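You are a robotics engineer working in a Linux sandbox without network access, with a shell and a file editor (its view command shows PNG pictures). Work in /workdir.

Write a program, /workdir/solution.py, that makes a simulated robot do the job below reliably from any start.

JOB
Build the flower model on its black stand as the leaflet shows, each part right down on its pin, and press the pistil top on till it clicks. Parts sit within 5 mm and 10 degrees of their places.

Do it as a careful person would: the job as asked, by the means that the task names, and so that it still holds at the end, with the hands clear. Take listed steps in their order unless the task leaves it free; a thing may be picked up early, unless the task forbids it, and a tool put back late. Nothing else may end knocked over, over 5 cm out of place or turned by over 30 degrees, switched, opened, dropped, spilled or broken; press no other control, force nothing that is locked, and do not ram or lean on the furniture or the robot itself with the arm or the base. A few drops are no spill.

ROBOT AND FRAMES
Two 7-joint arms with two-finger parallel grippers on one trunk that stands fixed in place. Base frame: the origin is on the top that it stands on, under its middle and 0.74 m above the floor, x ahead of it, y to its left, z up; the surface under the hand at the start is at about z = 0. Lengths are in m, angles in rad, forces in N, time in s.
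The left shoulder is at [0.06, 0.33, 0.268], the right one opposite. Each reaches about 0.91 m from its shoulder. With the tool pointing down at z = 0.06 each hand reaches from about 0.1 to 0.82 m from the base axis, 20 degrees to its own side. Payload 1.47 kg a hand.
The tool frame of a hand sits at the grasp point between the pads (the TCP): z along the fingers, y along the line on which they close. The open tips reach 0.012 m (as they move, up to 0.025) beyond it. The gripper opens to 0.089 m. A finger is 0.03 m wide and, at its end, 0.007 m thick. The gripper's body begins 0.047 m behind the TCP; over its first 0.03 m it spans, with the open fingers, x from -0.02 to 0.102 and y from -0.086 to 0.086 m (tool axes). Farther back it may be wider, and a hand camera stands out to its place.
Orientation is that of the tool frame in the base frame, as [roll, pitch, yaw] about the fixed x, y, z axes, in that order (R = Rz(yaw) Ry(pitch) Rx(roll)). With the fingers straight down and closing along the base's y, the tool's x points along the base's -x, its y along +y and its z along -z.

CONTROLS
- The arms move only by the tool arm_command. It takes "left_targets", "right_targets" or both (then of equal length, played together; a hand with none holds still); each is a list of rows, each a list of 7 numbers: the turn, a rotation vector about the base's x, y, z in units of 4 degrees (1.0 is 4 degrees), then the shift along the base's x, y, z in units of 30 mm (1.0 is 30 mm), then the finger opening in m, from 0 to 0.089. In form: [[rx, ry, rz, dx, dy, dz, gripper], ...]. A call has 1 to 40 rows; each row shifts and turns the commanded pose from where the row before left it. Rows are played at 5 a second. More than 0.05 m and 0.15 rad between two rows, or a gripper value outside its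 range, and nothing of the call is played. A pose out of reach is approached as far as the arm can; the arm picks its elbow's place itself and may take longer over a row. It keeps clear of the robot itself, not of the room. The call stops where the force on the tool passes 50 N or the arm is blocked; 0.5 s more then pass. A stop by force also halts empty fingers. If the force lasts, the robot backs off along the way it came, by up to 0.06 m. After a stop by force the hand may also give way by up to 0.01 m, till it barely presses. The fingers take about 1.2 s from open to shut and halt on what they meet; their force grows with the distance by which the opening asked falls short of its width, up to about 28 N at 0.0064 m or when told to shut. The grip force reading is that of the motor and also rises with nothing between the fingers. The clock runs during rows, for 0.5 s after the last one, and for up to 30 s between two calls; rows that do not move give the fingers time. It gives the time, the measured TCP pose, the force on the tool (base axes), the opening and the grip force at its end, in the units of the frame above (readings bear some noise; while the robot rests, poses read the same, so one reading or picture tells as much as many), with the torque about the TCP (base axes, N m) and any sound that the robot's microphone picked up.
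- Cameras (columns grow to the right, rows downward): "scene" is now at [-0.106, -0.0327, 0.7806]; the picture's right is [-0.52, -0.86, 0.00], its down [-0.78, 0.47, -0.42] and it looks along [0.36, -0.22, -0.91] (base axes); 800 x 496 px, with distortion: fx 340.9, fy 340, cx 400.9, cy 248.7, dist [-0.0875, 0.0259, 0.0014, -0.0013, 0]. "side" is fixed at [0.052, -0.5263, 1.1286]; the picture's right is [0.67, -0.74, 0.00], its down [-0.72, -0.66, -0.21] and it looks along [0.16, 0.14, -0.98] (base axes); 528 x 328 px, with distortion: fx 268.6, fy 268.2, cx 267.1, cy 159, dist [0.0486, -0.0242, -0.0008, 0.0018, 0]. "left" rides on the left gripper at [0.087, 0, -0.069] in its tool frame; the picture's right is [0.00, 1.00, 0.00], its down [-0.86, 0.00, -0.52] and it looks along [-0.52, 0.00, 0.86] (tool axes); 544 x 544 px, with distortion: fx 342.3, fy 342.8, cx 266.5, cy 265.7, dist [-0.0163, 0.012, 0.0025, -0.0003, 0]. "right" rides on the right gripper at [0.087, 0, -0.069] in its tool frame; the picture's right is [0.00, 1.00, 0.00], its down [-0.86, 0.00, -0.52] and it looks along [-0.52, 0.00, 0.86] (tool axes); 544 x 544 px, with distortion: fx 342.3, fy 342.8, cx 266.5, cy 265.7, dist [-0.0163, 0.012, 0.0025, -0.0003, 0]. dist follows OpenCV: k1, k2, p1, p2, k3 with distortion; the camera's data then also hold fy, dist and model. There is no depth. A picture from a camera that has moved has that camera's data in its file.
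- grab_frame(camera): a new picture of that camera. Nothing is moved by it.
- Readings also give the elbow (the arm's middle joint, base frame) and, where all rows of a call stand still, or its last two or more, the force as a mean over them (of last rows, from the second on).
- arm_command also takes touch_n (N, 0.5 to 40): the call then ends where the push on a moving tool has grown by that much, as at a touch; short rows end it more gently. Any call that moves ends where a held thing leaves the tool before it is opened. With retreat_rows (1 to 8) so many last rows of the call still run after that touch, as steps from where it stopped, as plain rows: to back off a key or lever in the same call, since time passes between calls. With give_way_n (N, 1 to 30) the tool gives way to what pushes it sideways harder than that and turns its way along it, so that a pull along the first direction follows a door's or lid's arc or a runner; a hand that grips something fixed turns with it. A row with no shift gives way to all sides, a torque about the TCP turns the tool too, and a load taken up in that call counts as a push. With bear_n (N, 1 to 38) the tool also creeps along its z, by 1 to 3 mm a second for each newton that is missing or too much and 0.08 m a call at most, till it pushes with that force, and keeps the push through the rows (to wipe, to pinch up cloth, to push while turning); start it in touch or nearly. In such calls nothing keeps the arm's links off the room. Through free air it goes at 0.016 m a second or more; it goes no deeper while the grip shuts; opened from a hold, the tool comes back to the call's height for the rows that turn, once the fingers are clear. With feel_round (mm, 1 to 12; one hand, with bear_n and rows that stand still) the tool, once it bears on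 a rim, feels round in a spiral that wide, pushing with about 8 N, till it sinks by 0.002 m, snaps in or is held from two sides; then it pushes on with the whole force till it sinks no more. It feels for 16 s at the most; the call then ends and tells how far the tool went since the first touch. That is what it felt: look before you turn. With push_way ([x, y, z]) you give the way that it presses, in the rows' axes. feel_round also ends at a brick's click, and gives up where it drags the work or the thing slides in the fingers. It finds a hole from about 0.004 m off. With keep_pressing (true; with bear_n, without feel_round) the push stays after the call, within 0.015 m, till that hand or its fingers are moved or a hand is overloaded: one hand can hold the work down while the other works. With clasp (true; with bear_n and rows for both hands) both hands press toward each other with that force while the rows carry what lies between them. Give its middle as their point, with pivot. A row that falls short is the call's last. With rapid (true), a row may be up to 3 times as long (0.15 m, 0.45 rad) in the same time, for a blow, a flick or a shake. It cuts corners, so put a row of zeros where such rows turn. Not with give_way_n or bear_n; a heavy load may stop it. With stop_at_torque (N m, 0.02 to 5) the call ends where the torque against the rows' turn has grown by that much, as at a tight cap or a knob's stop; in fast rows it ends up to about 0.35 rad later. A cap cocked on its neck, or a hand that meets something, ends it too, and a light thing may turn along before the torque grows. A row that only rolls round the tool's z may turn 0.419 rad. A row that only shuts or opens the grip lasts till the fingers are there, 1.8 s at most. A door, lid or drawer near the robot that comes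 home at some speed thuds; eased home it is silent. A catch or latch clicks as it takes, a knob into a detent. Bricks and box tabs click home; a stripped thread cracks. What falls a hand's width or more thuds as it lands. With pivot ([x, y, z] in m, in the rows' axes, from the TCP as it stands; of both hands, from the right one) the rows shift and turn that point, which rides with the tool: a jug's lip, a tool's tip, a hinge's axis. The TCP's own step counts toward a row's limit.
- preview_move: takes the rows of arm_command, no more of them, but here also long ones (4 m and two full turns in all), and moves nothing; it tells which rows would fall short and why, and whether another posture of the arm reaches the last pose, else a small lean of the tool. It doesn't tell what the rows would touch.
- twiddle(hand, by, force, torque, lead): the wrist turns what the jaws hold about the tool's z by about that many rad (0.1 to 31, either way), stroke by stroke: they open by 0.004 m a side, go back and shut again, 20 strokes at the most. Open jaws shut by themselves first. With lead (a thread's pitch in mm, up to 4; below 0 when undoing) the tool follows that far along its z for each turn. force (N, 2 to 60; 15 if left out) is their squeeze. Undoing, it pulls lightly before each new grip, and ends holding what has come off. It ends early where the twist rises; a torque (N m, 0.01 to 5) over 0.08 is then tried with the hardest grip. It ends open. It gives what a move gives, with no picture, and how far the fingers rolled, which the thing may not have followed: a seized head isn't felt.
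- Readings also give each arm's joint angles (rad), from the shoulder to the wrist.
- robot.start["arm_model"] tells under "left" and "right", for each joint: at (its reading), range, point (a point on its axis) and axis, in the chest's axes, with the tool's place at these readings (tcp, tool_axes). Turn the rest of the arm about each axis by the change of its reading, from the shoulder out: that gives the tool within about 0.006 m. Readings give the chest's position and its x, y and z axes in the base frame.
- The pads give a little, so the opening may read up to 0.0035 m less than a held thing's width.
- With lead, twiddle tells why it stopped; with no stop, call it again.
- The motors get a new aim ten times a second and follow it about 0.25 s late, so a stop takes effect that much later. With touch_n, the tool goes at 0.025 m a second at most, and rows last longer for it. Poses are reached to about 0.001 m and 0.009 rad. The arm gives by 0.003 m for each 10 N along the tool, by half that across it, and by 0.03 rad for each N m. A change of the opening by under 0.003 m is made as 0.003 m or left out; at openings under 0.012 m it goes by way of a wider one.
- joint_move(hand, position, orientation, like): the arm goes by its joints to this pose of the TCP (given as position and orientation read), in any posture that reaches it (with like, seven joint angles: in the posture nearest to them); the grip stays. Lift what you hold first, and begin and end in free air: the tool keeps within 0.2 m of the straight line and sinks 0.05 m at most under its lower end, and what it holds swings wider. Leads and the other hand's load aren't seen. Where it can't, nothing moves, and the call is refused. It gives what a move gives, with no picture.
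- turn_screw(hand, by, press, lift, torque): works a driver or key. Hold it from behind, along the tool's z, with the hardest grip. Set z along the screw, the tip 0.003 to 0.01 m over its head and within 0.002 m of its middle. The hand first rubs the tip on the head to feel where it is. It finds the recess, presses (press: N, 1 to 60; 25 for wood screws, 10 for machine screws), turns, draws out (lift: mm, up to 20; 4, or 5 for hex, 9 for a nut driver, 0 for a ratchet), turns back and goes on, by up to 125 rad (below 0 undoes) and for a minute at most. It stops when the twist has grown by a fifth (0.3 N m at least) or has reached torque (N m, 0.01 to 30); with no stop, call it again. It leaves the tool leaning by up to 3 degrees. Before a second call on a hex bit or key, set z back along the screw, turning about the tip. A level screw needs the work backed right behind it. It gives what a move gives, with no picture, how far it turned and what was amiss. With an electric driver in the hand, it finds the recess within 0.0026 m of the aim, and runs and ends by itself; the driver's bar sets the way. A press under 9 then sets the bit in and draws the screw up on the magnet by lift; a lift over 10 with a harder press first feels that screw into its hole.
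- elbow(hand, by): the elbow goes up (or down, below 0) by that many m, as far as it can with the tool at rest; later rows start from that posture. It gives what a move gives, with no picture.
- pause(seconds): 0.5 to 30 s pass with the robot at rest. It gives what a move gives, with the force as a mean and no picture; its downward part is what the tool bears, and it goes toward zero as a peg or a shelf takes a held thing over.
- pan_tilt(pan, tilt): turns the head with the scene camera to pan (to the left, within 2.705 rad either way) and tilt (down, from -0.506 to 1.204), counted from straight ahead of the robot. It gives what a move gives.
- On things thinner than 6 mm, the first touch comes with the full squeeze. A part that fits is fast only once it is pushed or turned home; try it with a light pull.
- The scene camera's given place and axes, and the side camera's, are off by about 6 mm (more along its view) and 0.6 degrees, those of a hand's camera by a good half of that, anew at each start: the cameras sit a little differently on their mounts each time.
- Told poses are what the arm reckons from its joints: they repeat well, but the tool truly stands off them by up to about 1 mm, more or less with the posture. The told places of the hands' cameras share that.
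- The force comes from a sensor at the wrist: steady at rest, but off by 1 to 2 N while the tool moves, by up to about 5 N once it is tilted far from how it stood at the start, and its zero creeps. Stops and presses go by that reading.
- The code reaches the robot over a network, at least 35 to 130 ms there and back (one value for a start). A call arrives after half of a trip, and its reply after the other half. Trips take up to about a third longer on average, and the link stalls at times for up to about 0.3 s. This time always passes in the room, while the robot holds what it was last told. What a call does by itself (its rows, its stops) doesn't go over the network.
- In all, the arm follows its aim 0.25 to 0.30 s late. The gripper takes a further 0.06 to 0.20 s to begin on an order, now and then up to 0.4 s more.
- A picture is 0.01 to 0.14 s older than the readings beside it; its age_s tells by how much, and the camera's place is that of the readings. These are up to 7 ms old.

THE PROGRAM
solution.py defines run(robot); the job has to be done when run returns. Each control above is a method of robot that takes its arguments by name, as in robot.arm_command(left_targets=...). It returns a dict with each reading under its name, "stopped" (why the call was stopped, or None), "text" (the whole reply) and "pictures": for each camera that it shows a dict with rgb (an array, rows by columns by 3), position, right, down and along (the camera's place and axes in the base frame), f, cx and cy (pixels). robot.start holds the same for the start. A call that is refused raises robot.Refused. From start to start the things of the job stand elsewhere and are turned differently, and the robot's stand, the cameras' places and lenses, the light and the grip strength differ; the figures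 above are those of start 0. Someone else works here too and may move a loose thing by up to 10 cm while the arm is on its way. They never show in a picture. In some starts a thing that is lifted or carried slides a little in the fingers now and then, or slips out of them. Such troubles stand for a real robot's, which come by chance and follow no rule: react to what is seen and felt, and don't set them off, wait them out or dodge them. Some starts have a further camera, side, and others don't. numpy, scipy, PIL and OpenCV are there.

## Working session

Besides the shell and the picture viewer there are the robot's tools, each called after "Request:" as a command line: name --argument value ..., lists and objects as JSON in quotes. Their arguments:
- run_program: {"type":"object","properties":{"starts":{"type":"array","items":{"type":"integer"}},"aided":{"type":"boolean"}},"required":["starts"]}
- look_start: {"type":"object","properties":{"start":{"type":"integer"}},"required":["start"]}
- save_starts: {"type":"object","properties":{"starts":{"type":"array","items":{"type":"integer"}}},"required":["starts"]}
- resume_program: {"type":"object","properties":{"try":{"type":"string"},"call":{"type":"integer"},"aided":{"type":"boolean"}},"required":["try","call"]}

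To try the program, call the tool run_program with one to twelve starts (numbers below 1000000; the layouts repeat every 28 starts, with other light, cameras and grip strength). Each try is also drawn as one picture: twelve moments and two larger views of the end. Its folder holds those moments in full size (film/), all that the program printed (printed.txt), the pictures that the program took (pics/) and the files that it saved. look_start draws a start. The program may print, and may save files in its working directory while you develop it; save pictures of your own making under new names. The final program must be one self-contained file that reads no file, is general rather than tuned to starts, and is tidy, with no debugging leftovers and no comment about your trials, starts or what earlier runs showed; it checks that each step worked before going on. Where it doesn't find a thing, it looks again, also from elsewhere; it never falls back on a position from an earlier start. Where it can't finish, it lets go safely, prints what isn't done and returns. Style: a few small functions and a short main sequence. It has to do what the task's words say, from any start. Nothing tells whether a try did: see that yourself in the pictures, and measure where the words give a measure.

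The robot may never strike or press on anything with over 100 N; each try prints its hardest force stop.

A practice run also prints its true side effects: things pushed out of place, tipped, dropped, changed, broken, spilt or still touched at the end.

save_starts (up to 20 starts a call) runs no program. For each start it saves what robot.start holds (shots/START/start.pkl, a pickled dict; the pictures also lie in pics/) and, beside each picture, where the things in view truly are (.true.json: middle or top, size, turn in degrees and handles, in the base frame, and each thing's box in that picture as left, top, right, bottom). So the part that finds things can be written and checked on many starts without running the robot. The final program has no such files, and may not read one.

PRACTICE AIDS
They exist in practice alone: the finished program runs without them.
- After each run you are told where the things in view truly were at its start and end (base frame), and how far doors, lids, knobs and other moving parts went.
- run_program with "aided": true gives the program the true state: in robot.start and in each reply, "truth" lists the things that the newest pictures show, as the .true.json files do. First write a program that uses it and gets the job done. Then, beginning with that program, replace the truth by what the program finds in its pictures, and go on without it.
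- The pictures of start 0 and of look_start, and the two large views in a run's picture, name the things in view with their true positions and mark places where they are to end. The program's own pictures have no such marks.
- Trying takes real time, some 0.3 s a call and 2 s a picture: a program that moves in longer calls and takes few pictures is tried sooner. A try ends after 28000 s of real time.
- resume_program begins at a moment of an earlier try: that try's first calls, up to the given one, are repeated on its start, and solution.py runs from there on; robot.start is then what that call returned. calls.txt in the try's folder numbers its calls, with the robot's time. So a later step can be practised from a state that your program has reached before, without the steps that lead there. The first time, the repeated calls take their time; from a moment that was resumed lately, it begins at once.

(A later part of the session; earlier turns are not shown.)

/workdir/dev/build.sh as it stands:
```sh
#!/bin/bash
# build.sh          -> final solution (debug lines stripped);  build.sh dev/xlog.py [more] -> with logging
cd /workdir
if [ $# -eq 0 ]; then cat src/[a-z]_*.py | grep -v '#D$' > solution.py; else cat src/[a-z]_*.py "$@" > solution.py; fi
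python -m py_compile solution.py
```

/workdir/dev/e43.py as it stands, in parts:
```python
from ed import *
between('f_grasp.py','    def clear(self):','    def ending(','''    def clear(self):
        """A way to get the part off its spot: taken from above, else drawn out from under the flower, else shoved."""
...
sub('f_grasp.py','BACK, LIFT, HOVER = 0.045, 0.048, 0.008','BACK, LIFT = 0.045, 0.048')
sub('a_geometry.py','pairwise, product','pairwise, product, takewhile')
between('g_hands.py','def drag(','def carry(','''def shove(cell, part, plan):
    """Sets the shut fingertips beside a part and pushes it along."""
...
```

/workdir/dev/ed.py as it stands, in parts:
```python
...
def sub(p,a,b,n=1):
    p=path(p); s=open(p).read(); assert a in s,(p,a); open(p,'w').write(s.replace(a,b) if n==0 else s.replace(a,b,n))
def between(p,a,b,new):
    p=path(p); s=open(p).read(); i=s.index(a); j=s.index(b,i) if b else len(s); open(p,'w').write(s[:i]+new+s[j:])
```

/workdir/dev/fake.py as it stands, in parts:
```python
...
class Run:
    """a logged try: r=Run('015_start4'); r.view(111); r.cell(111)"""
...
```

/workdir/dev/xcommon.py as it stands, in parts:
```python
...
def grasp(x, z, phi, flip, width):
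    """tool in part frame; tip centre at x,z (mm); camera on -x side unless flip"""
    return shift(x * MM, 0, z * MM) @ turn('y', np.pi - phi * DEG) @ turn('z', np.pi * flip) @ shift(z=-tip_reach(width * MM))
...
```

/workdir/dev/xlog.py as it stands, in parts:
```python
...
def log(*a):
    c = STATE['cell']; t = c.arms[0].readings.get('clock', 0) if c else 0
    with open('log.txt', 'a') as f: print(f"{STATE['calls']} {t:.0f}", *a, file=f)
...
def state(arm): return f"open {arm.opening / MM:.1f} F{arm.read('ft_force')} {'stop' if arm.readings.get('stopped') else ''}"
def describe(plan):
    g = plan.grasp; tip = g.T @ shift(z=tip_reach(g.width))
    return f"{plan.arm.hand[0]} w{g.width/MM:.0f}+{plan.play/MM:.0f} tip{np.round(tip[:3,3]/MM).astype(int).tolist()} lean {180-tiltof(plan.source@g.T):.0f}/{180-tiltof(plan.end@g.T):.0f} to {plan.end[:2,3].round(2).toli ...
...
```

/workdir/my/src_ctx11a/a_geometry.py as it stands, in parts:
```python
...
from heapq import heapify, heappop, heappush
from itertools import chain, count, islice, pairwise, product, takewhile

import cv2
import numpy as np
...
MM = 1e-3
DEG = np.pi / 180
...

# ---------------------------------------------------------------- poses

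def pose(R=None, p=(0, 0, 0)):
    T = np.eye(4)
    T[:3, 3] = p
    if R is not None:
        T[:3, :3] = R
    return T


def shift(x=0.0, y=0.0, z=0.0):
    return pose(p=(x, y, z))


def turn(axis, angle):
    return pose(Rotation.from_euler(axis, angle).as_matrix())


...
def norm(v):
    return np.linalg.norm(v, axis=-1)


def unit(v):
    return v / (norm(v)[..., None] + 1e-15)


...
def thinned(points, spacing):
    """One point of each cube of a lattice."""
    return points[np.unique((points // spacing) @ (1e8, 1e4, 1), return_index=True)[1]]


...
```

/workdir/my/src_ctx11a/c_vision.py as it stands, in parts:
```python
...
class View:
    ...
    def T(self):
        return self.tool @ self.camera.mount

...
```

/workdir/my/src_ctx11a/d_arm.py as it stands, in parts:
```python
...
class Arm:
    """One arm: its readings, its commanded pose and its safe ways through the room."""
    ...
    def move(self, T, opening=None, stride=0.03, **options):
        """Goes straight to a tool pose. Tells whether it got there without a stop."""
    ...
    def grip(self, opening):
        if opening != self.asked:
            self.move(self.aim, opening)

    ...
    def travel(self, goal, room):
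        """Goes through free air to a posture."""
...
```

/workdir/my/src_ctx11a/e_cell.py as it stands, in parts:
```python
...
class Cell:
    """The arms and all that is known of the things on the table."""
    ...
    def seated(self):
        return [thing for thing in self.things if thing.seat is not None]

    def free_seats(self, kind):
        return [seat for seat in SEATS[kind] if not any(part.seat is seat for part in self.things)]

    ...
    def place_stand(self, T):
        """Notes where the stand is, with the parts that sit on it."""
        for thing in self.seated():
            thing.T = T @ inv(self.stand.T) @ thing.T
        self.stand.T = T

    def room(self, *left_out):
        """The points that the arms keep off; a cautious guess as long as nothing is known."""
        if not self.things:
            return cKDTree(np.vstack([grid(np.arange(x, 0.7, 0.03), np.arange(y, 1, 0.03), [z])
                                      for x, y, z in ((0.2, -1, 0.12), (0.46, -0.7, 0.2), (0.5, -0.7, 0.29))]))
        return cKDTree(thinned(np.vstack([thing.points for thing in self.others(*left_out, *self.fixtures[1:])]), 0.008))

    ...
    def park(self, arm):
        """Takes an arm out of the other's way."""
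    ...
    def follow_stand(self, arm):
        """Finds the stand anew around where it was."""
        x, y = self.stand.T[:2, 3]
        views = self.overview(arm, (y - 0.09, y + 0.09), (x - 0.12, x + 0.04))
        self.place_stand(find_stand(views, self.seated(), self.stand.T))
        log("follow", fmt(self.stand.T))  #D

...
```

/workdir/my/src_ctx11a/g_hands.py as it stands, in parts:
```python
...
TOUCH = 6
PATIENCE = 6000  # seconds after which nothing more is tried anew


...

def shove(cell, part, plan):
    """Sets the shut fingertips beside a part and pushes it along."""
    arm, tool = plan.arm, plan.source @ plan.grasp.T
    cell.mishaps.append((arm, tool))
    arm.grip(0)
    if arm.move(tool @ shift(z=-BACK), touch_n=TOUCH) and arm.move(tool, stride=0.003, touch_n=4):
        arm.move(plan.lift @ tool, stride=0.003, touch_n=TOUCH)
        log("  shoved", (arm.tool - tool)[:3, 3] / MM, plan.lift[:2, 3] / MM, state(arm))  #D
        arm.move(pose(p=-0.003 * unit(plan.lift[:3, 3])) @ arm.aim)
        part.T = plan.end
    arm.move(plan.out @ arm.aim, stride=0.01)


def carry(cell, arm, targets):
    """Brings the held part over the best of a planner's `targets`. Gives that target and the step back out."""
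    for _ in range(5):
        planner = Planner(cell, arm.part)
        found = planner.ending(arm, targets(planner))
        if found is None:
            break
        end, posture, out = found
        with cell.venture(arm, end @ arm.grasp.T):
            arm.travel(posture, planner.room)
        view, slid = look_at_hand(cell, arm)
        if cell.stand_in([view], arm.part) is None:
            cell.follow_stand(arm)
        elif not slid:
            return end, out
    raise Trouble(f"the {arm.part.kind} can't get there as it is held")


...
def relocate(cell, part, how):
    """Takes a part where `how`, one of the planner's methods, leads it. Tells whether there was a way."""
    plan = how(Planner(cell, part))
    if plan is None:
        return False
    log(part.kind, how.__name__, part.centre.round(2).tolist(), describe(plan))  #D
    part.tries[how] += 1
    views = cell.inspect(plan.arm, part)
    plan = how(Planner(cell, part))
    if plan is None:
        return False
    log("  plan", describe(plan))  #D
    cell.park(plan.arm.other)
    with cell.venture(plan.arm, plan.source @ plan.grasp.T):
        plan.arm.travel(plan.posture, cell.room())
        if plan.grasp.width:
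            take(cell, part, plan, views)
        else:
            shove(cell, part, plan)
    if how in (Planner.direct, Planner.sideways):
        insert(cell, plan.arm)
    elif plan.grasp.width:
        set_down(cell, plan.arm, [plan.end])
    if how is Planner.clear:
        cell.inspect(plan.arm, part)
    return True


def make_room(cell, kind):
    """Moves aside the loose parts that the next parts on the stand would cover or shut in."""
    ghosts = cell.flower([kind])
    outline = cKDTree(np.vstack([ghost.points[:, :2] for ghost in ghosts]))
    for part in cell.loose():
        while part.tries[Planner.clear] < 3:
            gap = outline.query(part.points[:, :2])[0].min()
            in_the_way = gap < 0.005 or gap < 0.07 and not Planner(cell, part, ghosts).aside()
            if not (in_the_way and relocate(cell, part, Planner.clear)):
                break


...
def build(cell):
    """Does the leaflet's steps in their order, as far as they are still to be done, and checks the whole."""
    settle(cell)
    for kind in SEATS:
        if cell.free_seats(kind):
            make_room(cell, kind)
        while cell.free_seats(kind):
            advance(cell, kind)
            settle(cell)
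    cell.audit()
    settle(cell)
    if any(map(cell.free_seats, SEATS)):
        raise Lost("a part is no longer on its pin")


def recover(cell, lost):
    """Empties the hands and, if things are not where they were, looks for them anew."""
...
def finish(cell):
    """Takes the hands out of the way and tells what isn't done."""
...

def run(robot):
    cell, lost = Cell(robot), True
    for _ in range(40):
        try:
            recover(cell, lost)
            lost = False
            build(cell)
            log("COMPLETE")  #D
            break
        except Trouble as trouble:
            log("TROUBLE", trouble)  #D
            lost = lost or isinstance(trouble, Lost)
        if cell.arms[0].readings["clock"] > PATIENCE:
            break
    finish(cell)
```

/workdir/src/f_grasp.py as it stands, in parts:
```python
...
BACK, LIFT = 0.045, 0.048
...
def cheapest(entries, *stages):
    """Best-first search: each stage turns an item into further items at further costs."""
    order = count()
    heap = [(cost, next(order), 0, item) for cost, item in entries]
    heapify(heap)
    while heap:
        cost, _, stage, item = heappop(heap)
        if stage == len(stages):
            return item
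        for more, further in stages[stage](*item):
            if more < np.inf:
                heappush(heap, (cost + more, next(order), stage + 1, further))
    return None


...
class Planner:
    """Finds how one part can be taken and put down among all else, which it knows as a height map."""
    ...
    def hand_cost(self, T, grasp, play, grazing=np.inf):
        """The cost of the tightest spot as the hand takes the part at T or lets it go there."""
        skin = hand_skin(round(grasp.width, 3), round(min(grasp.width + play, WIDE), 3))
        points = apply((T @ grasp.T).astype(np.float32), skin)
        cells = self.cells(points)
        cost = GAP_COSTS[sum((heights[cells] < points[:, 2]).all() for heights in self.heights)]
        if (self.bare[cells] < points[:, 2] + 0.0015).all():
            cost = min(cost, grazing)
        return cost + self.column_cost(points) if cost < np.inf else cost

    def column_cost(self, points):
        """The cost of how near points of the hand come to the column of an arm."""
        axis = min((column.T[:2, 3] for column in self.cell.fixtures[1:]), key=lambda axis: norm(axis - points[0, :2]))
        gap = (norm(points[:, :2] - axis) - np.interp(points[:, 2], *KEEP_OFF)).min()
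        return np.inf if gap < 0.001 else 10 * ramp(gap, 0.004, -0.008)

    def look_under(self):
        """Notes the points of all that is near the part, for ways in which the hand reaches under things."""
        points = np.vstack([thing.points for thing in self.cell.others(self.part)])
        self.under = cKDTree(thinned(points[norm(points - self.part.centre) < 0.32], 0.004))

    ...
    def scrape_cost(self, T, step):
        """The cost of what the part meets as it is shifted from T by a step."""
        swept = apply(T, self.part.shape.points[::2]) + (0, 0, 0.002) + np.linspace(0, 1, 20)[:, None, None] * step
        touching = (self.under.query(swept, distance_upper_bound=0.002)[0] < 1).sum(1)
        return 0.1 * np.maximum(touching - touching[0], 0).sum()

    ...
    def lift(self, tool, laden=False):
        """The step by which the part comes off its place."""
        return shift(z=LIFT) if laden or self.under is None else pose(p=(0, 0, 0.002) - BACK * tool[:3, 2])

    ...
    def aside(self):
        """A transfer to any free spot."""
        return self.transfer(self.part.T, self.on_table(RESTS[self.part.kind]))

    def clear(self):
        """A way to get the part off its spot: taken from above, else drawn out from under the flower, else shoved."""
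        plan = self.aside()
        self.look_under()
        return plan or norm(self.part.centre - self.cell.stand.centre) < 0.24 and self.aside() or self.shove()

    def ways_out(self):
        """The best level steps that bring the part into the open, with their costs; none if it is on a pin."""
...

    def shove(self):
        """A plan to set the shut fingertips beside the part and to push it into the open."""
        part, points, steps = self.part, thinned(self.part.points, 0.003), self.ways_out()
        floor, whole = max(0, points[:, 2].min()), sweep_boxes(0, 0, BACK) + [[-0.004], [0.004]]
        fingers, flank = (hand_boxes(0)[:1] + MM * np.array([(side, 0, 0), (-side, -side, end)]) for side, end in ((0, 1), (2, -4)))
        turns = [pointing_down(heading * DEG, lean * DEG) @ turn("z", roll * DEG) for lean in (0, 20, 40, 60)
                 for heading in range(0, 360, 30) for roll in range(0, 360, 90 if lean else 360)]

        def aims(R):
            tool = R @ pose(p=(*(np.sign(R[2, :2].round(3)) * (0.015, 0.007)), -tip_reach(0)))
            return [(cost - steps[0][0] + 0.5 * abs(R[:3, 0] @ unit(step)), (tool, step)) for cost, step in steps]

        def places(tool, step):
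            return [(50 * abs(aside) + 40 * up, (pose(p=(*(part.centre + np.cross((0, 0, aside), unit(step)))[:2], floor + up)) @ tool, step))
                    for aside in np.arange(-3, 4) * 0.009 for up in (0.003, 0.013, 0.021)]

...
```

```bash
cd /workdir/dev; cp -r ../src ../my/src_ctx11b; cat > e1.py <<'EOF'
from ed import *
sub('a_geometry.py','''product, takewhile
''','''product, takewhile
from time import process_time
''')
sub('a_geometry.py','''# ---------------------------------------------------------------- poses
''','''class Spent(Exception):
    """So much time has gone by that nothing more is tried."""


# ---------------------------------------------------------------- poses
''')
sub('f_grasp.py','''    order = count()
''','''    order, deadline = count(), process_time() + 75
''')
sub('f_grasp.py','''    while heap:
''','''    while heap and process_time() < deadline:
''')
sub('f_grasp.py','''        return cost + self.column_cost(points) if cost < np.inf else cost

    def column_cost(self, points):''','''        return cost + self.column_cost(points, 0.001 if np.isinf(grazing) else -0.002) if cost < np.inf else cost

    def column_cost(self, points, least=0.001):''')
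sub('f_grasp.py','''np.inf if gap < 0.001 else 10''','''np.inf if gap < least else 10''')
sub('f_grasp.py','''self.aside() or self.shove()''','''self.aside() or self.shove(self.ways_out())''')
sub('f_grasp.py','''    def shove(self):
        """A plan to set the shut fingertips beside the part and to push it into the open."""
        part, points, steps = self.part, thinned(self.part.points, 0.003), self.ways_out()
''','''    def shove(self, steps, heights=(0.003, 0.013, 0.021)):
        """A plan to set the shut fingertips beside the part, at one of some heights, and to push it by one of some steps."""
        part, points = self.part, thinned(self.part.points, 0.003)
''')
sub('f_grasp.py','''for up in (0.003, 0.013, 0.021)]''','''for up in heights]''')
sub('f_grasp.py','''50 * abs(aside) + 40 * up,''','''50 * abs(aside) + 0.4 * heights.index(up),''')
sub('g_hands.py','''PATIENCE = 6000  # seconds after which nothing more is tried anew
''','''ELBOW_ROOM = 0.235  # the least distance of the stand's middle from the column of an arm
PATIENCE = 3600, 1500  # seconds of work and of thought after which nothing more is begun
''')
between('g_hands.py','def shove(cell','def carry(','''def shove(cell, plan, force):
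    """Sets the shut fingertips beside a thing and pushes it along with up to some force."""
    arm, tool = plan.arm, plan.source @ plan.grasp.T
    cell.mishaps.append((arm, tool))
    arm.grip(0)
    if arm.move(tool @ shift(z=-BACK), touch_n=TOUCH) and arm.move(tool, stride=0.003, touch_n=4):
        arm.move(plan.lift @ tool, stride=0.003, touch_n=force)
        log("  shoved", (arm.tool - tool)[:3, 3] / MM, plan.lift[:2, 3] / MM, state(arm))  #D
        arm.move(pose(p=-0.003 * unit(plan.lift[:3, 3])) @ arm.aim)
    arm.move(plan.out @ arm.aim, stride=0.01)


''')
sub('g_hands.py','''            shove(cell, part, plan)
''','''            shove(cell, plan, TOUCH)
            part.T = plan.end
''')
sub('g_hands.py','''    plan = how(Planner(cell, part))
    if plan is None:
        return False
    log(part.kind''','''    if cell.arms[0].readings["clock"] > PATIENCE[0] or process_time() > PATIENCE[1]:
        raise Spent
    plan = how(Planner(cell, part))
    if plan is None:
        return False
    log(part.kind''')
sub('g_hands.py','''def make_room(cell, kind):''','''def free_stand(cell):
    """Eases the stand off the column of an arm if it is so near that the hands don't get at all its pins."""
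    away = min(((cell.stand.T - column.T)[:3, 3] * (1, 1, 0) for column in cell.fixtures[1:]), key=norm)
    if norm(away) > ELBOW_ROOM or cell.stand.tries[free_stand] > 2:
        return
    cell.stand.tries[free_stand] += 1
    planner, step = Planner(cell, cell.stand), unit(away) * min(0.036, ELBOW_ROOM + 0.015 - norm(away))
    planner.look_under()
    steps = [(abs(yaw) / 10, turn("z", yaw * DEG)[:3, :3] @ step) for yaw in (0, -15, 15, -30, 30)]
    plan = planner.shove([(cost + planner.scrape_cost(cell.stand.T, step), step) for cost, step in steps], (0.056, 0.005))
    log("free stand", round(norm(away), 3), plan and describe(plan))  #D
    if plan:
        cell.park(plan.arm.other)
        plan.arm.travel(plan.posture, cell.room())
        shove(cell, plan, 3 * TOUCH)
        cell.place_stand(plan.end)
        cell.follow_stand(plan.arm)


def make_room(cell, kind):''')
sub('g_hands.py','''        if cell.free_seats(kind):
            make_room(cell, kind)
''','''        if cell.free_seats(kind):
            free_stand(cell)
            make_room(cell, kind)
''')
between('g_hands.py','def run(robot):',None,'''def run(robot):
    cell, lost, setbacks = Cell(robot), True, Counter()
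    with suppress(Spent):
        while max(setbacks.values(), default=0) < 6:
            try:
                recover(cell, lost)
                lost = False
                build(cell)
                log("COMPLETE")  #D
                break
            except Trouble as trouble:
                log("TROUBLE", trouble)  #D
                lost = lost or isinstance(trouble, Lost)
                setbacks[str(trouble), len(cell.seated())] += 1
    finish(cell)
''')
sub('f_grasp.py','''cost - steps[0][0] + 0.5''','''cost - min(each[0] for each in steps) + 0.5''')
EOF
PYTHONPATH=. python e1.py; cd ..; dev/build.sh dev/xlog.py; grep -n "class Thing" -A28 src/b_shapes.py; cd dev; cat > t42.py <<'EOF'
from fake import *
def sh(cell,plan,f): print(describe(plan),(plan.end-plan.source)[:2,3]/MM,((plan.source@plan.grasp.T)[:3,3]/MM),plan.lift[:2,3]/MM)
lib.shove=sh; Cell.park=Cell.follow_stand=Arm.travel=lambda *a:None
for name,k,to in (('030_start22',50,None),('030_start22',120,None),('030_start20',420,(0.26,-0.34)),('030_start20',660,(0.27,-0.34))):
    c=Run(name).cell(k)
    for a in c.arms: a.part=None
    if to: c.place_stand(pose(c.stand.T[:3,:3],(*to,0)))
    t=time.time(); free_stand(c); print(len(c.seated()),round(time.time()-t))
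EOF
OMP_NUM_THREADS=1 timeout 200 python t42.py
```

```text
142:class Thing:
143-    """Something of a known shape at a pose."""
144-
145-    def __init__(self, kind, T):
146-        self.kind, self.T, self.shape = kind, T, SHAPES[kind]
147-        self.worth, self.tries, self.seat, self.raised, self.clicked = 0.0, Counter(), None, 0.0, False
148-
149-    @property
150-    def loose(self):
151-        return self.kind in SEATS and self.seat is None
152-
153-    @property
154-    def centre(self):
155-        return apply(self.T, [self.shape.centre])[0]
156-
157-    @property
158-    def points(self):
159-        return apply(self.T, self.shape.points)
free stand 0.21 r w0+0 tip[-83, -47, 64] lean 20/20 to [0.28, -0.23]
r w0+0 tip[-83, -47, 64] lean 20/20 to [0.28, -0.23] [32.9 14.7] [ 172.5 -283.2   83.9] [41.1 18.4]
0 2
free stand 0.209 r w0+0 tip[-90, -6, 61] lean 20/20 to [0.29, -0.25]
r w0+0 tip[-90, -6, 61] lean 20/20 to [0.29, -0.25] [35.8 -3.5] [ 160.4 -240.7   83.9] [49.3 -4.8]
1 1
free stand 0.2 None
11 75
free stand 0.21 None
19 75
```

```bash
cd /workdir; cat > dev/exp16.py <<'EOF'


_advance = advance
def advance(cell, kind):
    if kind == 'cup' or cell.arms[0].readings['clock'] > 620 or process_time() > 250: raise Spent
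    _advance(cell, kind)
EOF
dev/build.sh dev/xlog.py dev/exp16.py
```

```text
(no output)
```

Request:
run_program --starts '[22,50]'

```text
start 22: the program ran to its end; ended at 691 s after 377 calls; force stops 0; side effects: none; picture: runs/031_start22/film.png
truly, at the start (base frame, m): flower model stand middle [0.251, -0.245, 0.058], turned -90.0 degrees; model leaf middle [0.291, 0.132, 0.029], turned 0.0 degrees; model leaf middle [0.283, -0.633, 0.029], turned 0.0 degrees; narrow sepal middle [0.149, -0.46, 0.01], turned -1.0 degrees; model petal middle [0.157, 0.176, 0.011], turned 46.0 degrees; stamen middle [0.323, -0.441, 0.042], turned -90.0 degrees; narrow sepal middle [0.466, -0.479, 0.016], turned 4.0 degrees; model petal middle [0.177, 0.05, 0.036], turned 0.0 degrees; stamen middle [0.323, -0.48, 0.042], turned -90.0 degrees; narrow sepal middle [0.51, -0.552, 0.01], turned 130.0 degrees; model petal middle [0.177, -0.033, 0.036], turned 0.0 degrees; stamen middle [0.323, -0.519, 0.042], turned -90.0 degrees; narrow sepal middle [0.186, -0.67, 0.01], turned -108.0 degrees; model petal middle [0.292, 0.049, 0.036], turned 0.0 degrees; stamen middle [0.323, -0.558, 0.042], turned -90.0 degrees; narrow sepal middle [0.421, -0.722, 0.01], turned -174.0 degrees
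truly, at the end (base frame, m): flower model stand middle [0.268, -0.227, 0.058], turned -96.0 degrees; model leaf middle [0.2, -0.118, 0.039], turned 122.0 degrees; model leaf middle [0.559, 0.108, 0.009], turned -45.0 degrees; narrow sepal middle [0.149, -0.46, 0.01], turned -1.0 degrees; model petal middle [0.157, 0.176, 0.011], turned 46.0 degrees; stamen middle [0.323, -0.441, 0.042], turned -90.0 degrees; narrow sepal middle [0.466, -0.479, 0.016], turned 4.0 degrees; model petal middle [0.177, 0.05, 0.036], turned 0.0 degrees; stamen middle [0.323, -0.48, 0.042], turned -90.0 degrees; narrow sepal middle [0.51, -0.552, 0.01], turned 130.0 degrees; model petal middle [0.177, -0.033, 0.036], turned 0.0 degrees; stamen middle [0.323, -0.519, 0.042], turned -90.0 degrees; narrow sepal middle [0.186, -0.67, 0.01], turned -108.0 degrees; model petal middle [0.292, 0.049, 0.036], turned 0.0 degrees; stamen middle [0.323, -0.558, 0.042], turned -90.0 degrees; narrow sepal middle [0.421, -0.722, 0.01], turned -174.0 degrees
Not done: 1 of the leaf parts.
Not done: 5 of the sepal parts.
Not done: 1 of the cup parts.
Not done: 1 of the core parts.
Not done: 1 of the pistil parts.
Not done: 5 of the stamen parts.
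Not done: 5 of the petal parts.
Not done: the pistil top hasn't clicked.

start 50: the program ran to its end; ended at 694 s after 353 calls; force stops 0; side effects: none; picture: runs/031_start50/film.png
truly, at the start (base frame, m): flower model stand middle [0.251, -0.244, 0.058], turned -90.0 degrees; model leaf middle [0.291, 0.132, 0.029], turned 0.0 degrees; model leaf middle [0.284, -0.633, 0.029], turned 0.0 degrees; narrow sepal middle [0.149, -0.459, 0.01], turned -1.0 degrees; model petal middle [0.157, 0.176, 0.011], turned 46.0 degrees; stamen middle [0.323, -0.441, 0.042], turned -90.0 degrees; narrow sepal middle [0.466, -0.479, 0.016], turned 4.0 degrees; model petal middle [0.177, 0.05, 0.036], turned 0.0 degrees; stamen middle [0.323, -0.48, 0.042], turned -90.0 degrees; narrow sepal middle [0.51, -0.552, 0.01], turned 130.0 degrees; model petal middle [0.177, -0.033, 0.036], turned 0.0 degrees; stamen middle [0.323, -0.519, 0.042], turned -90.0 degrees; narrow sepal middle [0.186, -0.67, 0.01], turned -108.0 degrees; model petal middle [0.292, 0.049, 0.036], turned 0.0 degrees; stamen middle [0.323, -0.558, 0.042], turned -90.0 degrees; narrow sepal middle [0.421, -0.721, 0.01], turned -174.0 degrees
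truly, at the end (base frame, m): flower model stand middle [0.284, -0.224, 0.058], turned -94.0 degrees; model leaf middle [0.214, -0.117, 0.039], turned 124.0 degrees; model leaf middle [0.206, -0.33, 0.02], turned -129.0 degrees; narrow sepal middle [0.149, -0.459, 0.01], turned -1.0 degrees; model petal middle [0.156, 0.176, 0.011], turned 46.0 degrees; stamen middle [0.323, -0.441, 0.042], turned -90.0 degrees; narrow sepal middle [0.466, -0.479, 0.016], turned 4.0 degrees; model petal middle [0.177, 0.05, 0.036], turned 0.0 degrees; stamen middle [0.323, -0.48, 0.042], turned -90.0 degrees; narrow sepal middle [0.51, -0.552, 0.01], turned 130.0 degrees; model petal middle [0.177, -0.033, 0.036], turned 0.0 degrees; stamen middle [0.323, -0.519, 0.042], turned -90.0 degrees; narrow sepal middle [0.251, -0.307, 0.089], turned -110.0 degrees; model petal middle [0.292, 0.05, 0.037], turned 0.0 degrees; stamen middle [0.323, -0.558, 0.042], turned -90.0 degrees; narrow sepal middle [0.421, -0.721, 0.01], turned -174.0 degrees
Not done: 4 of the sepal parts.
Not done: 1 of the cup parts.
Not done: 1 of the core parts.
Not done: 1 of the pistil parts.
Not done: 5 of the stamen parts.
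Not done: 5 of the petal parts.
Not done: the pistil top hasn't clicked.
```

```bash
cd /workdir; for s in 22 50; do echo == $s; grep -v "DEVIATION\|  before\|  grip\|  inspect\|  down\|REFUSED" runs/031_start$s/log.txt | grep -v "  stand 0.0" | cut -c1-125 | head -62; done
```

```text
== 22
41 49 survey [252.2 -244.3  -2.7][-0.1 -0.4 -0.5] lea80 pet72 pet70 pet69 pet67 sep58 sep54 sta52 sep52 sta52 lea52 pet52 cup
41 49 free stand 0.21 l w0+0 tip[-83, -47, 64] lean 20/20 to [0.29, -0.23]
47 97   shoved [29.6 14.2  3.9] [41.3 18.4] open 0.0 F[-0.3  0.2 -0.6] stop
58 112 follow [275.1 -231.7  0. ][-0. -0. -0.4]
58 112 cup clear [0.16, -0.39, 0.01] r w33+11 tip[7, 0, 13] lean 24/24 to [0.08, -0.59]
66 137   plan r w33+11 tip[-11, 0, 12] lean 24/24 to [0.08, -0.59]
77 164   ASTRAY [ -0.4  -0.5 -32.6] clock: 164.0 | left_position: [0.1219, 0.6999, 0.3794] | left_orientation: [-3.14, 0.003,
82 172 TROUBLE a cup didn't come along
82 172 cup clear [0.16, -0.39, 0.01] r w33+11 tip[4, 0, 12] lean 24/24 to [0.08, -0.59]
88 188   plan r w33+11 tip[2, 0, 9] lean 12/12 to [0.08, -0.59]
92 203   ASTRAY [ 16.6 -11.1  16.5] clock: 203.2 | left_position: [0.1219, 0.6999, 0.3794] | left_orientation: [-3.14, 0.003,
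94 207 TROUBLE something is in the way to a cup
94 207 cup clear [0.16, -0.39, 0.01] r w33+11 tip[-11, 0, 16] lean 48/48 to [0.08, -0.59]
101 228   plan r w33+11 tip[11, 0, 16] lean 48/48 to [0.08, -0.59]
112 255   held 0.6 [-0.1 0.2 -0.2][0.4 -1.2 -0.1] open 32.8 v112
116 263   held 0.54 [-0.2 0.  0.1][-0.6 0.5 0.4] open 32.8 v116
127 284 leaf direct [0.29, 0.13, 0.03] r w45+11 tip[36, 0, 24] lean 1/0 to [0.22, -0.16]
134 293   plan r w45+11 tip[33, 0, 24] lean 2/0 to [0.22, -0.16]
144 309   held 0.55 [1.2 0.8 0.7][-0.6 -0.4 -1.4] open 46.0 v144
153 317   held 0.54 [-0.1 -0.4 1.1][0.6 0.7 1. ] open 46.0 v153
153 317   stand 0.43 264 [1.1 -1.1 -0.9][-0.1 -0.  0.1]
153 317   to leaf [-54.  70.] lean 1
155 321   held 0.54 [0.2 0.1 -0.5][-0.1 -0.2 -0.3] open 46.0 v155
155 321   stand 0.41 104 [0.9 -0.9 -0.2][-0. -0.  0.2]
155 321   try [0. 0.]
159 329   slid 1.2 off [0.  0.3] open 46.0 F[ 0.1  1.3 -0.1] stop
160 329   stand 0.37 110 [-0.1 -0.2 -0.1][-0.  0. -0.1]
160 329   on pin 0.57 [0.2 -0.3 1.4][-0.3 1.1 -0.2] leaf 313 v160
164 335   stand 0.5 114 [0.4 -0.1 0.3][-0. -0.1 -0.1]
164 335   on pin 0.62 [-0.1 0.  1.4][0.3 1.4 0.1] leaf 204 v163
164 335 leaf direct [0.28, -0.64, 0.03] r w45+11 tip[39, 0, 24] lean 1/0 to [0.22, -0.3]
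170 344   plan r w45+11 tip[39, 0, 24] lean 1/0 to [0.22, -0.3]
180 363   held 0.56 [0.1 0.5 0.8][-0. -0.2 -0.7] open 46.0 v180
183 368   held 0.52 [-0.1 -0.6 0.2][-0.9 0.3 0.5] open 46.0 v183
183 368   stand 0.45 325 [0.7 0.8 1.4][0.1 -0. -0.3]
183 368   to leaf [-54. -70.] lean 0
185 374   held 0.2 [-2.5 0.2 2.7][-1.4 3.1 -1. ] open 46.0 v185
185 374   SLID? 0.49 [-11.2  7.9 22.2][4.7 25.5 -6.5] 141
185 374   stand 0.23 91 [-0.3 0.3 0.8][0. -0.  0.1]
187 380 TROUBLE the leaf doesn't go onto its pin
189 382   held 0.51 [-0.1 -0.2 0. ][-0.6 0. -0. ] open 46.0 v189
199 392   held 0.55 [-0.4 0.1 0.5][0.5 0.5 -0.1] open 46.0 v199
204 406 leaf direct [0.56, 0.11, 0.01] r w45+11 tip[43, 0, 23] lean 18/36 to [0.22, -0.3]
210 416   plan l w45+11 tip[43, 0, 23] lean 19/36 to [0.22, -0.3]
227 448   held 0.58 [-1.9 -0.9 0.2][-0.3 1.9 0.9] open 46.0 v227
232 455   held 0.58 [-0.1 0.4 0.4][0.3 -0.5 -0.2] open 46.0 v232
232 455   stand 0.56 175 [-2.3 1.7 0.3][-0.  0. -1.1]
232 455   to leaf [-54. -70.] lean 38
234 460   held 0.54 [-0.1 -0.3 0.2][0. 0.4 0.3] open 46.0 v234
234 460   stand 0.21 17 [-0.4 0.2 -0.1][0. -0. -0.]
234 460   try [0. 0.]
236 464   caught 17.6
237 466   slid 15.1 off [-0.4 -0.9] open 46.0 F[-0.2 -0.3 -0.2] stop
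239 467   held 0.59 [-2.6 -1.  3.9][-1.4 4.7 0.4] open 46.0 v239
239 467   stand 0.21 15 [-0.5 0.2 -0. ][-0. -0. -0.]
239 467   try [0. 0.]
241 471   caught 17.4
242 473   slid 15.8 off [-0.4 -0.8] open 46.0 F[-0.5  0.   0.6] stop
244 474   held 0.59 [-2.2 -0.2 2.8][-0.6 3.2 -0. ] open 46.0 v244
244 474   try [-2.  0.]
246 477   caught 17.8
247 479   slid 17.4 off [-0.5 -0.7] open 46.0 F[-1.6  0.3  1.4] stop
== 50
40 50 survey [251. -244.2  0.1][-0.1 0. -0.2] lea83 lea81 sep79 sta76 cup76 pet75 sep75 sta74 pet73 sta73 sta72 pet72 sta71 p
40 50 free stand 0.209 l w0+0 tip[-84, -47, 61] lean 20/20 to [0.28, -0.23]
46 98   shoved [16.2  8.6  3.1] [41.1 18.5] open 0.0 F[ 0.1  0.  -0.4] stop
57 114 follow [266.7 -237.4  0.8][0. -0.2 -0.2]
57 114 cup clear [0.16, -0.39, 0.01] r w33+11 tip[-11, 0, 12] lean 24/24 to [0.08, -0.6]
64 138   plan r w33+11 tip[4, 0, 8] lean 12/12 to [0.08, -0.6]
76 168   held 0.62 [-0.  0.  0.4][0.5 0.9 0.3] open 32.9 v76
78 171   held 0.66 [0.1 -0.2 0.1][-0.7 -0.1 0.2] open 32.9 v78
78 171   stand 0.52 18 [0.3 0.3 0.8][-0. -0. -0.]
88 190 leaf direct [0.29, 0.13, 0.03] l w45+11 tip[36, 0, 24] lean 1/0 to [0.21, -0.17]
95 206   plan l w45+11 tip[36, 0, 24] lean 1/0 to [0.21, -0.17]
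105 228   held 0.61 [0.1 0.4 -0.5][0.3 -0.5 -0. ] open 46.5 v105
107 232   held 0.55 [-0.1 -0.2 0.7][0.9 0.5 0.7] open 45.5 v107
107 232   stand 0.51 280 [-0.3 -0.5 0.2][-0.1 -0.1 0. ]
107 232   to leaf [-54.  70.] lean 1
109 236   held 0.64 [1.1 0.1 -1.4][-0.6 -0.6 -0.8] open 45.5 v109
109 236   stand 0.5 106 [0. -0.5 0.1][-0. -0.  0.1]
109 236   try [0. 0.]
113 245   slid 0.5 off [-0.5  0.5] open 45.5 F[-0.2  0.4  0.8] stop
114 245   stand 0.38 109 [-0.3 -0.1 0.4][-0. -0. -0.]
114 245   on pin 0.63 [0.3 -0.3 1.4][-0.8 0.2 -0.3] leaf 284 v114
118 251   stand 0.51 151 [0.1 0.6 0.7][0. -0. 0.]
118 251   on pin 0.66 [-0.1 -0.  1.5][-0.4 1.2 -0.4] leaf 194 v117
118 251 leaf direct [0.28, -0.63, 0.03] r w45+11 tip[39, 0, 22] lean 11/12 to [0.21, -0.31]
125 265   plan r w45+11 tip[39, 0, 22] lean 11/12 to [0.21, -0.31]
135 286   held 0.62 [0.5 -0.3 0.4][-0.8 -0.3 -0.1] open 46.5 v135
144 294   held 0.59 [0.5 0.5 -0.1][0.6 -0.4 -0.1] open 46.5 v144
144 294   stand 0.54 371 [0.9 0.8 -0.3][-0.1 -0.  0.1]
144 294   to leaf [-54. -70.] lean 12
146 299   held 0.26 [1.2 0.2 0.2][0.3 -4.3 -0.2] open 46.0 v146
146 299   SLID? 0.61 [-12.  -0.3 23. ][-0.5 25.4 0.1] 150
146 299   stand 0.33 70 [0.5 -0.3 -0.3][0. -0. 0.]
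148 304   held 0.21 [1.5 -0.6 -6. ][0.1 -9.8 0.7] open 46.0 v148
148 304   SLID? 0.53 [-11.7  0.2 22.7][1.4 25.7 0.3] 148
150 309 TROUBLE the leaf doesn't go onto its pin
152 311   held 0.53 [0. -0.4 0.8][-1.2 0.3 -0.3] open 46.0 v152
160 322   held 0.54 [-0.1 0.5 -0.6][1.3 0.1 0.3] open 46.0 v160
165 336 free stand 0.226 r w0+0 tip[-89, -24, 61] lean 20/20 to [0.29, -0.23]
173 357   shoved [28.3 14.7  0.7] [33.9 15.1] open 0.0 F[-11.1  -5.4   1.9] 
184 369 follow [290.3 -227.1  0.7][0.1 -0.2 -1.1]
184 369 leaf detour [0.56, 0.12, 0.03] l w45+11 tip[54, 0, 28] lean 3/30 to [0.44, 0.05]
196 393   plan l w45+11 tip[47, 0, 24] lean 5/6 to [0.4, 0.09]
207 413   held 0.6 [-0.5 -0.4 0.8][0.6 0.3 1. ] open 45.5 v207
210 416   held 0.61 [-0.1 -0.  0. ][-0.  0.1 -0. ] open 45.5 v210
215 429 leaf direct [0.44, 0.09, 0.01] l w45+11 tip[56, 0, 26] lean 6/12 to [0.23, -0.3]
222 442   plan l w45+11 tip[56, 0, 26] lean 6/12 to [0.23, -0.3]
233 466   held 0.57 [0.6 0.2 -0.4][1.1 -0.4 0.6] open 45.5 v233
238 475   held 0.49 [0.3 -0.1 -0.4][0. -0.3 0.4] open 45.5 v238
238 475   stand 0.55 168 [-1.4 -0.4 0.1][-0. -0.  0.2]
238 475   to leaf [-54. -70.] lean 11
240 480   held 0.17 [0.7 0.6 -0.1][0.7 -0.1 -1. ] open 46.0 v240
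240 480   SLID? 0.33 [-11.3  6.4 27.4][4.9 24. -4.9] 139
240 480   SLID? 0.39 [-11.  6.6 27.7][5.5 23.4 -3.6] 118
240 480   stand 0.13 78 [0.2 -0.1 -0.2][0. -0. 0.]
242 489 TROUBLE the leaf doesn't go onto its pin
244 491   held 0.39 [-0.5 -0.2 0.4][-0.5 0.9 -0.6] open 46.0 v244
244 491   SLID? 0.46 [-2.5 -0.5 1.3][-1.4 8.6 -1.7] 129
250 506   held 0.4 [-1.3 -0.1 0.5][-0.2 3.2 -0.1] open 46.0 v250
250 506   SLID? 0.51 [-2.7 -0.2 0.9][-0.7 9.1 -0.2] 119
253 513   held 0.5 [-0.2 0.1 0.2][0.2 0.4 0. ] open 46.0 v253
258 527 leaf sideways [0.44, 0.09, 0.01] l w45+11 tip[54, 0, 28] lean 18/36 to [0.23, -0.3]
263 536   plan l w45+11 tip[50, 0, 25] lean 6/24 to [0.23, -0.3]
```

```bash
cd /workdir; wc -l src/*.py; grep -n "^def \|^class \|    def " src/g_hands.py src/f_grasp.py | cut -c1-150; tail -n 30 runs/031_start50/log.txt | cut -c1-220
```

```text
    88 src/a_geometry.py
   159 src/b_shapes.py
   227 src/c_vision.py
   264 src/c_wsearch.py
   294 src/d_arm.py
   230 src/e_cell.py
   426 src/f_grasp.py
   393 src/g_hands.py
  2081 total
src/g_hands.py:12:def pinched(view, shape, T):
src/g_hands.py:19:def look_at_hand(cell, arm):
src/g_hands.py:28:    def slide(T1):
src/g_hands.py:48:def reach_for(cell, part, plan, views):
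src/g_hands.py:64:def take(cell, part, plan, views):
src/g_hands.py:90:def shove(cell, plan, force):
src/g_hands.py:102:def carry(cell, arm, targets):
src/g_hands.py:120:def let_go(cell, arm):
src/g_hands.py:128:def set_down(cell, arm, wished=()):
src/g_hands.py:142:def lower(arm, tool, pin):
src/g_hands.py:144:    def short():
src/g_hands.py:161:def height_in(cell, view, part, seat):
src/g_hands.py:166:def slide_on(cell, arm, end):
src/g_hands.py:188:def press(cell, part, forces):
src/g_hands.py:214:def insert(cell, arm):
src/g_hands.py:239:def settle(cell):
src/g_hands.py:253:def relocate(cell, part, how):
src/g_hands.py:284:def free_stand(cell):
src/g_hands.py:303:def make_room(cell, kind):
src/g_hands.py:315:def advance(cell, kind):
src/g_hands.py:333:def build(cell):
src/g_hands.py:349:def recover(cell, lost):
src/g_hands.py:362:def finish(cell):
src/g_hands.py:379:def run(robot):
src/f_grasp.py:5:def rim_pinches(x, half_width, z, slope, curl):
src/f_grasp.py:29:def hand_boxes(opening):
src/f_grasp.py:39:def sweep_boxes(width, opening, way):
src/f_grasp.py:46:def hand_skin(width, opening):
src/f_grasp.py:56:def gap_cost(boxes, points):
src/f_grasp.py:64:def meeting(boxes, points, way):
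src/f_grasp.py:72:class Grasp:
src/f_grasp.py:75:    def __init__(self, T, width, cost=0.0, plays=((SNUG, 0.0),)):
src/f_grasp.py:79:def close_on(kind, tips):
src/f_grasp.py:103:def grasp_options(kind):
src/f_grasp.py:126:def cheapest(entries, *stages):
src/f_grasp.py:141:def alike(kind, T):
src/f_grasp.py:154:class Planner:
src/f_grasp.py:157:    def __init__(self, cell, part, ghosts=()):
src/f_grasp.py:167:    def cells(self, points):
src/f_grasp.py:171:    def hand_cost(self, T, grasp, play, grazing=np.inf):
src/f_grasp.py:181:    def column_cost(self, points, least=0.001):
src/f_grasp.py:187:    def look_under(self):
src/f_grasp.py:192:    def under_cost(self, tool, width, opening):
src/f_grasp.py:200:    def scrape_cost(self, T, step):
src/f_grasp.py:206:    def pull_cost(self, T, grasp, play):
src/f_grasp.py:212:    def lift(self, tool, laden=False):
src/f_grasp.py:216:    def access(self, arm, T, grasp, laden):
src/f_grasp.py:231:    def doubt(self, arm, tool):
src/f_grasp.py:237:    def blindness(self, T, tool):
src/f_grasp.py:243:    def on_seats(self):
src/f_grasp.py:248:    def on_table(self, rests):
src/f_grasp.py:266:    def transfer(self, T, targets, lean=100, suits=lambda T: True):
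src/f_grasp.py:275:        def reach_cost(arm, i, T, laden):
src/f_grasp.py:282:        def free_ends(i):
src/f_grasp.py:287:        def takes(i, k):
src/f_grasp.py:294:        def fits(i, k, play):
src/f_grasp.py:297:        def comes(i, k, play):
src/f_grasp.py:300:        def sets(arm, i, k, play):
src/f_grasp.py:303:        def goes(arm, i, k, play, m):
src/f_grasp.py:306:        def holds(arm, grasp, play, source, m):
src/f_grasp.py:315:    def direct(self, T=None):
src/f_grasp.py:319:    def sideways(self):
src/f_grasp.py:323:    def detour(self):
src/f_grasp.py:328:    def aside(self):
src/f_grasp.py:332:    def clear(self):
src/f_grasp.py:338:    def ways_out(self):
src/f_grasp.py:345:        def cost(step):
src/f_grasp.py:353:    def shove(self, steps, heights=(0.003, 0.013, 0.021)):
src/f_grasp.py:361:        def aims(R):
src/f_grasp.py:365:        def places(tool, step):
src/f_grasp.py:369:        def meets(tool, step):
src/f_grasp.py:378:        def passes(start, end, step):
src/f_grasp.py:383:        def goes(start, end, step):
src/f_grasp.py:392:    def ending(self, arm, targets):
src/f_grasp.py:396:        def goes(T):
src/f_grasp.py:404:    def pressing(self):
src/f_grasp.py:413:        def goes(arm, T, grasp):
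src/f_grasp.py:421:def lean_costs(poses, tips, limit=100):
319 644   grip 6.1 open 5.5 F[-0.4 -0.1  0.6] 
322 649   held 0.75 [0.3 -1.3 0.4][-2.8 0.5 -0.5] open 5.5 v322
324 652   held 0.68 [-1.2 1.5 0.8][0.5 1.4 0. ] open 5.5 v324
324 652   stand 0.25 179 [-0.1 1.2 0.1][-0. -0. -0.2]
324 652   to sepal [-19. -58.] lean 73
326 656   held 0.69 [0.6 -0.9 -0.2][-1. -0.9 1.6] open 5.5 v326
326 656   stand 0.24 269 [-0.2 0.9 0.3][0.  0. -0.1]
326 656   try [0. 0.]
328 659   caught 18.2
329 661   slid 17.9 off [ 0.5 -1.1] open 5.5 F[ 0.  -1.1 -0.1] stop
331 662   held 0.73 [-0.1 -0.5 0.2][-0.9 0.2 0.2] open 5.5 v331
331 662   stand 0.26 299 [-0.5 0.2 -0.1][0.1 -0. -0.1]
331 662   try [0. 0.]
333 665   caught 18.7
334 666   slid 18.5 off [ 0.3 -0.3] open 5.5 F[-0.4 -0.9 -0.2] stop
336 667   held 0.7 [0. -0.3 0. ][-0.4 -0.  0.2] open 5.5 v336
336 667   stand 0.25 306 [-0. -0.1 0.1][0.  0. -0.1]
336 667   try [-2.  0.]
338 670   caught 18.5
339 672   slid 18.3 off [ 0.  -0.1] open 5.5 F[ 0.  -0.5  0. ] stop
341 672   held 0.72 [0. -0.1 -0. ][-0.2 -0. -0.1] open 5.5 v341
341 672   stand 0.26 309 [0.4 -0.  0.2][0.  0. -0.1]
341 672   try [2. 0.]
343 677   caught 13.6
346 682   slid 1.0 off [-0.9  0.9] open 5.5 F[-0.9  0.   0.4] stop
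347 682   stand 0.24 290 [-0.3 -0.1 0.1][0. -0. 0.]
347 682   on pin 0.4 [0.1 -0.  3. ][-0.3 -3.7 5.4] sepal 248 v347
351 688   stand 0.41 377 [-0.  0.2 0.8][0.  0. -3.5]
351 688   on pin 0.62 [0. -0.1 0.6][-0.5 0.9 3.3] sepal 253 v350
353 694 END real 1118 cpu 117
```

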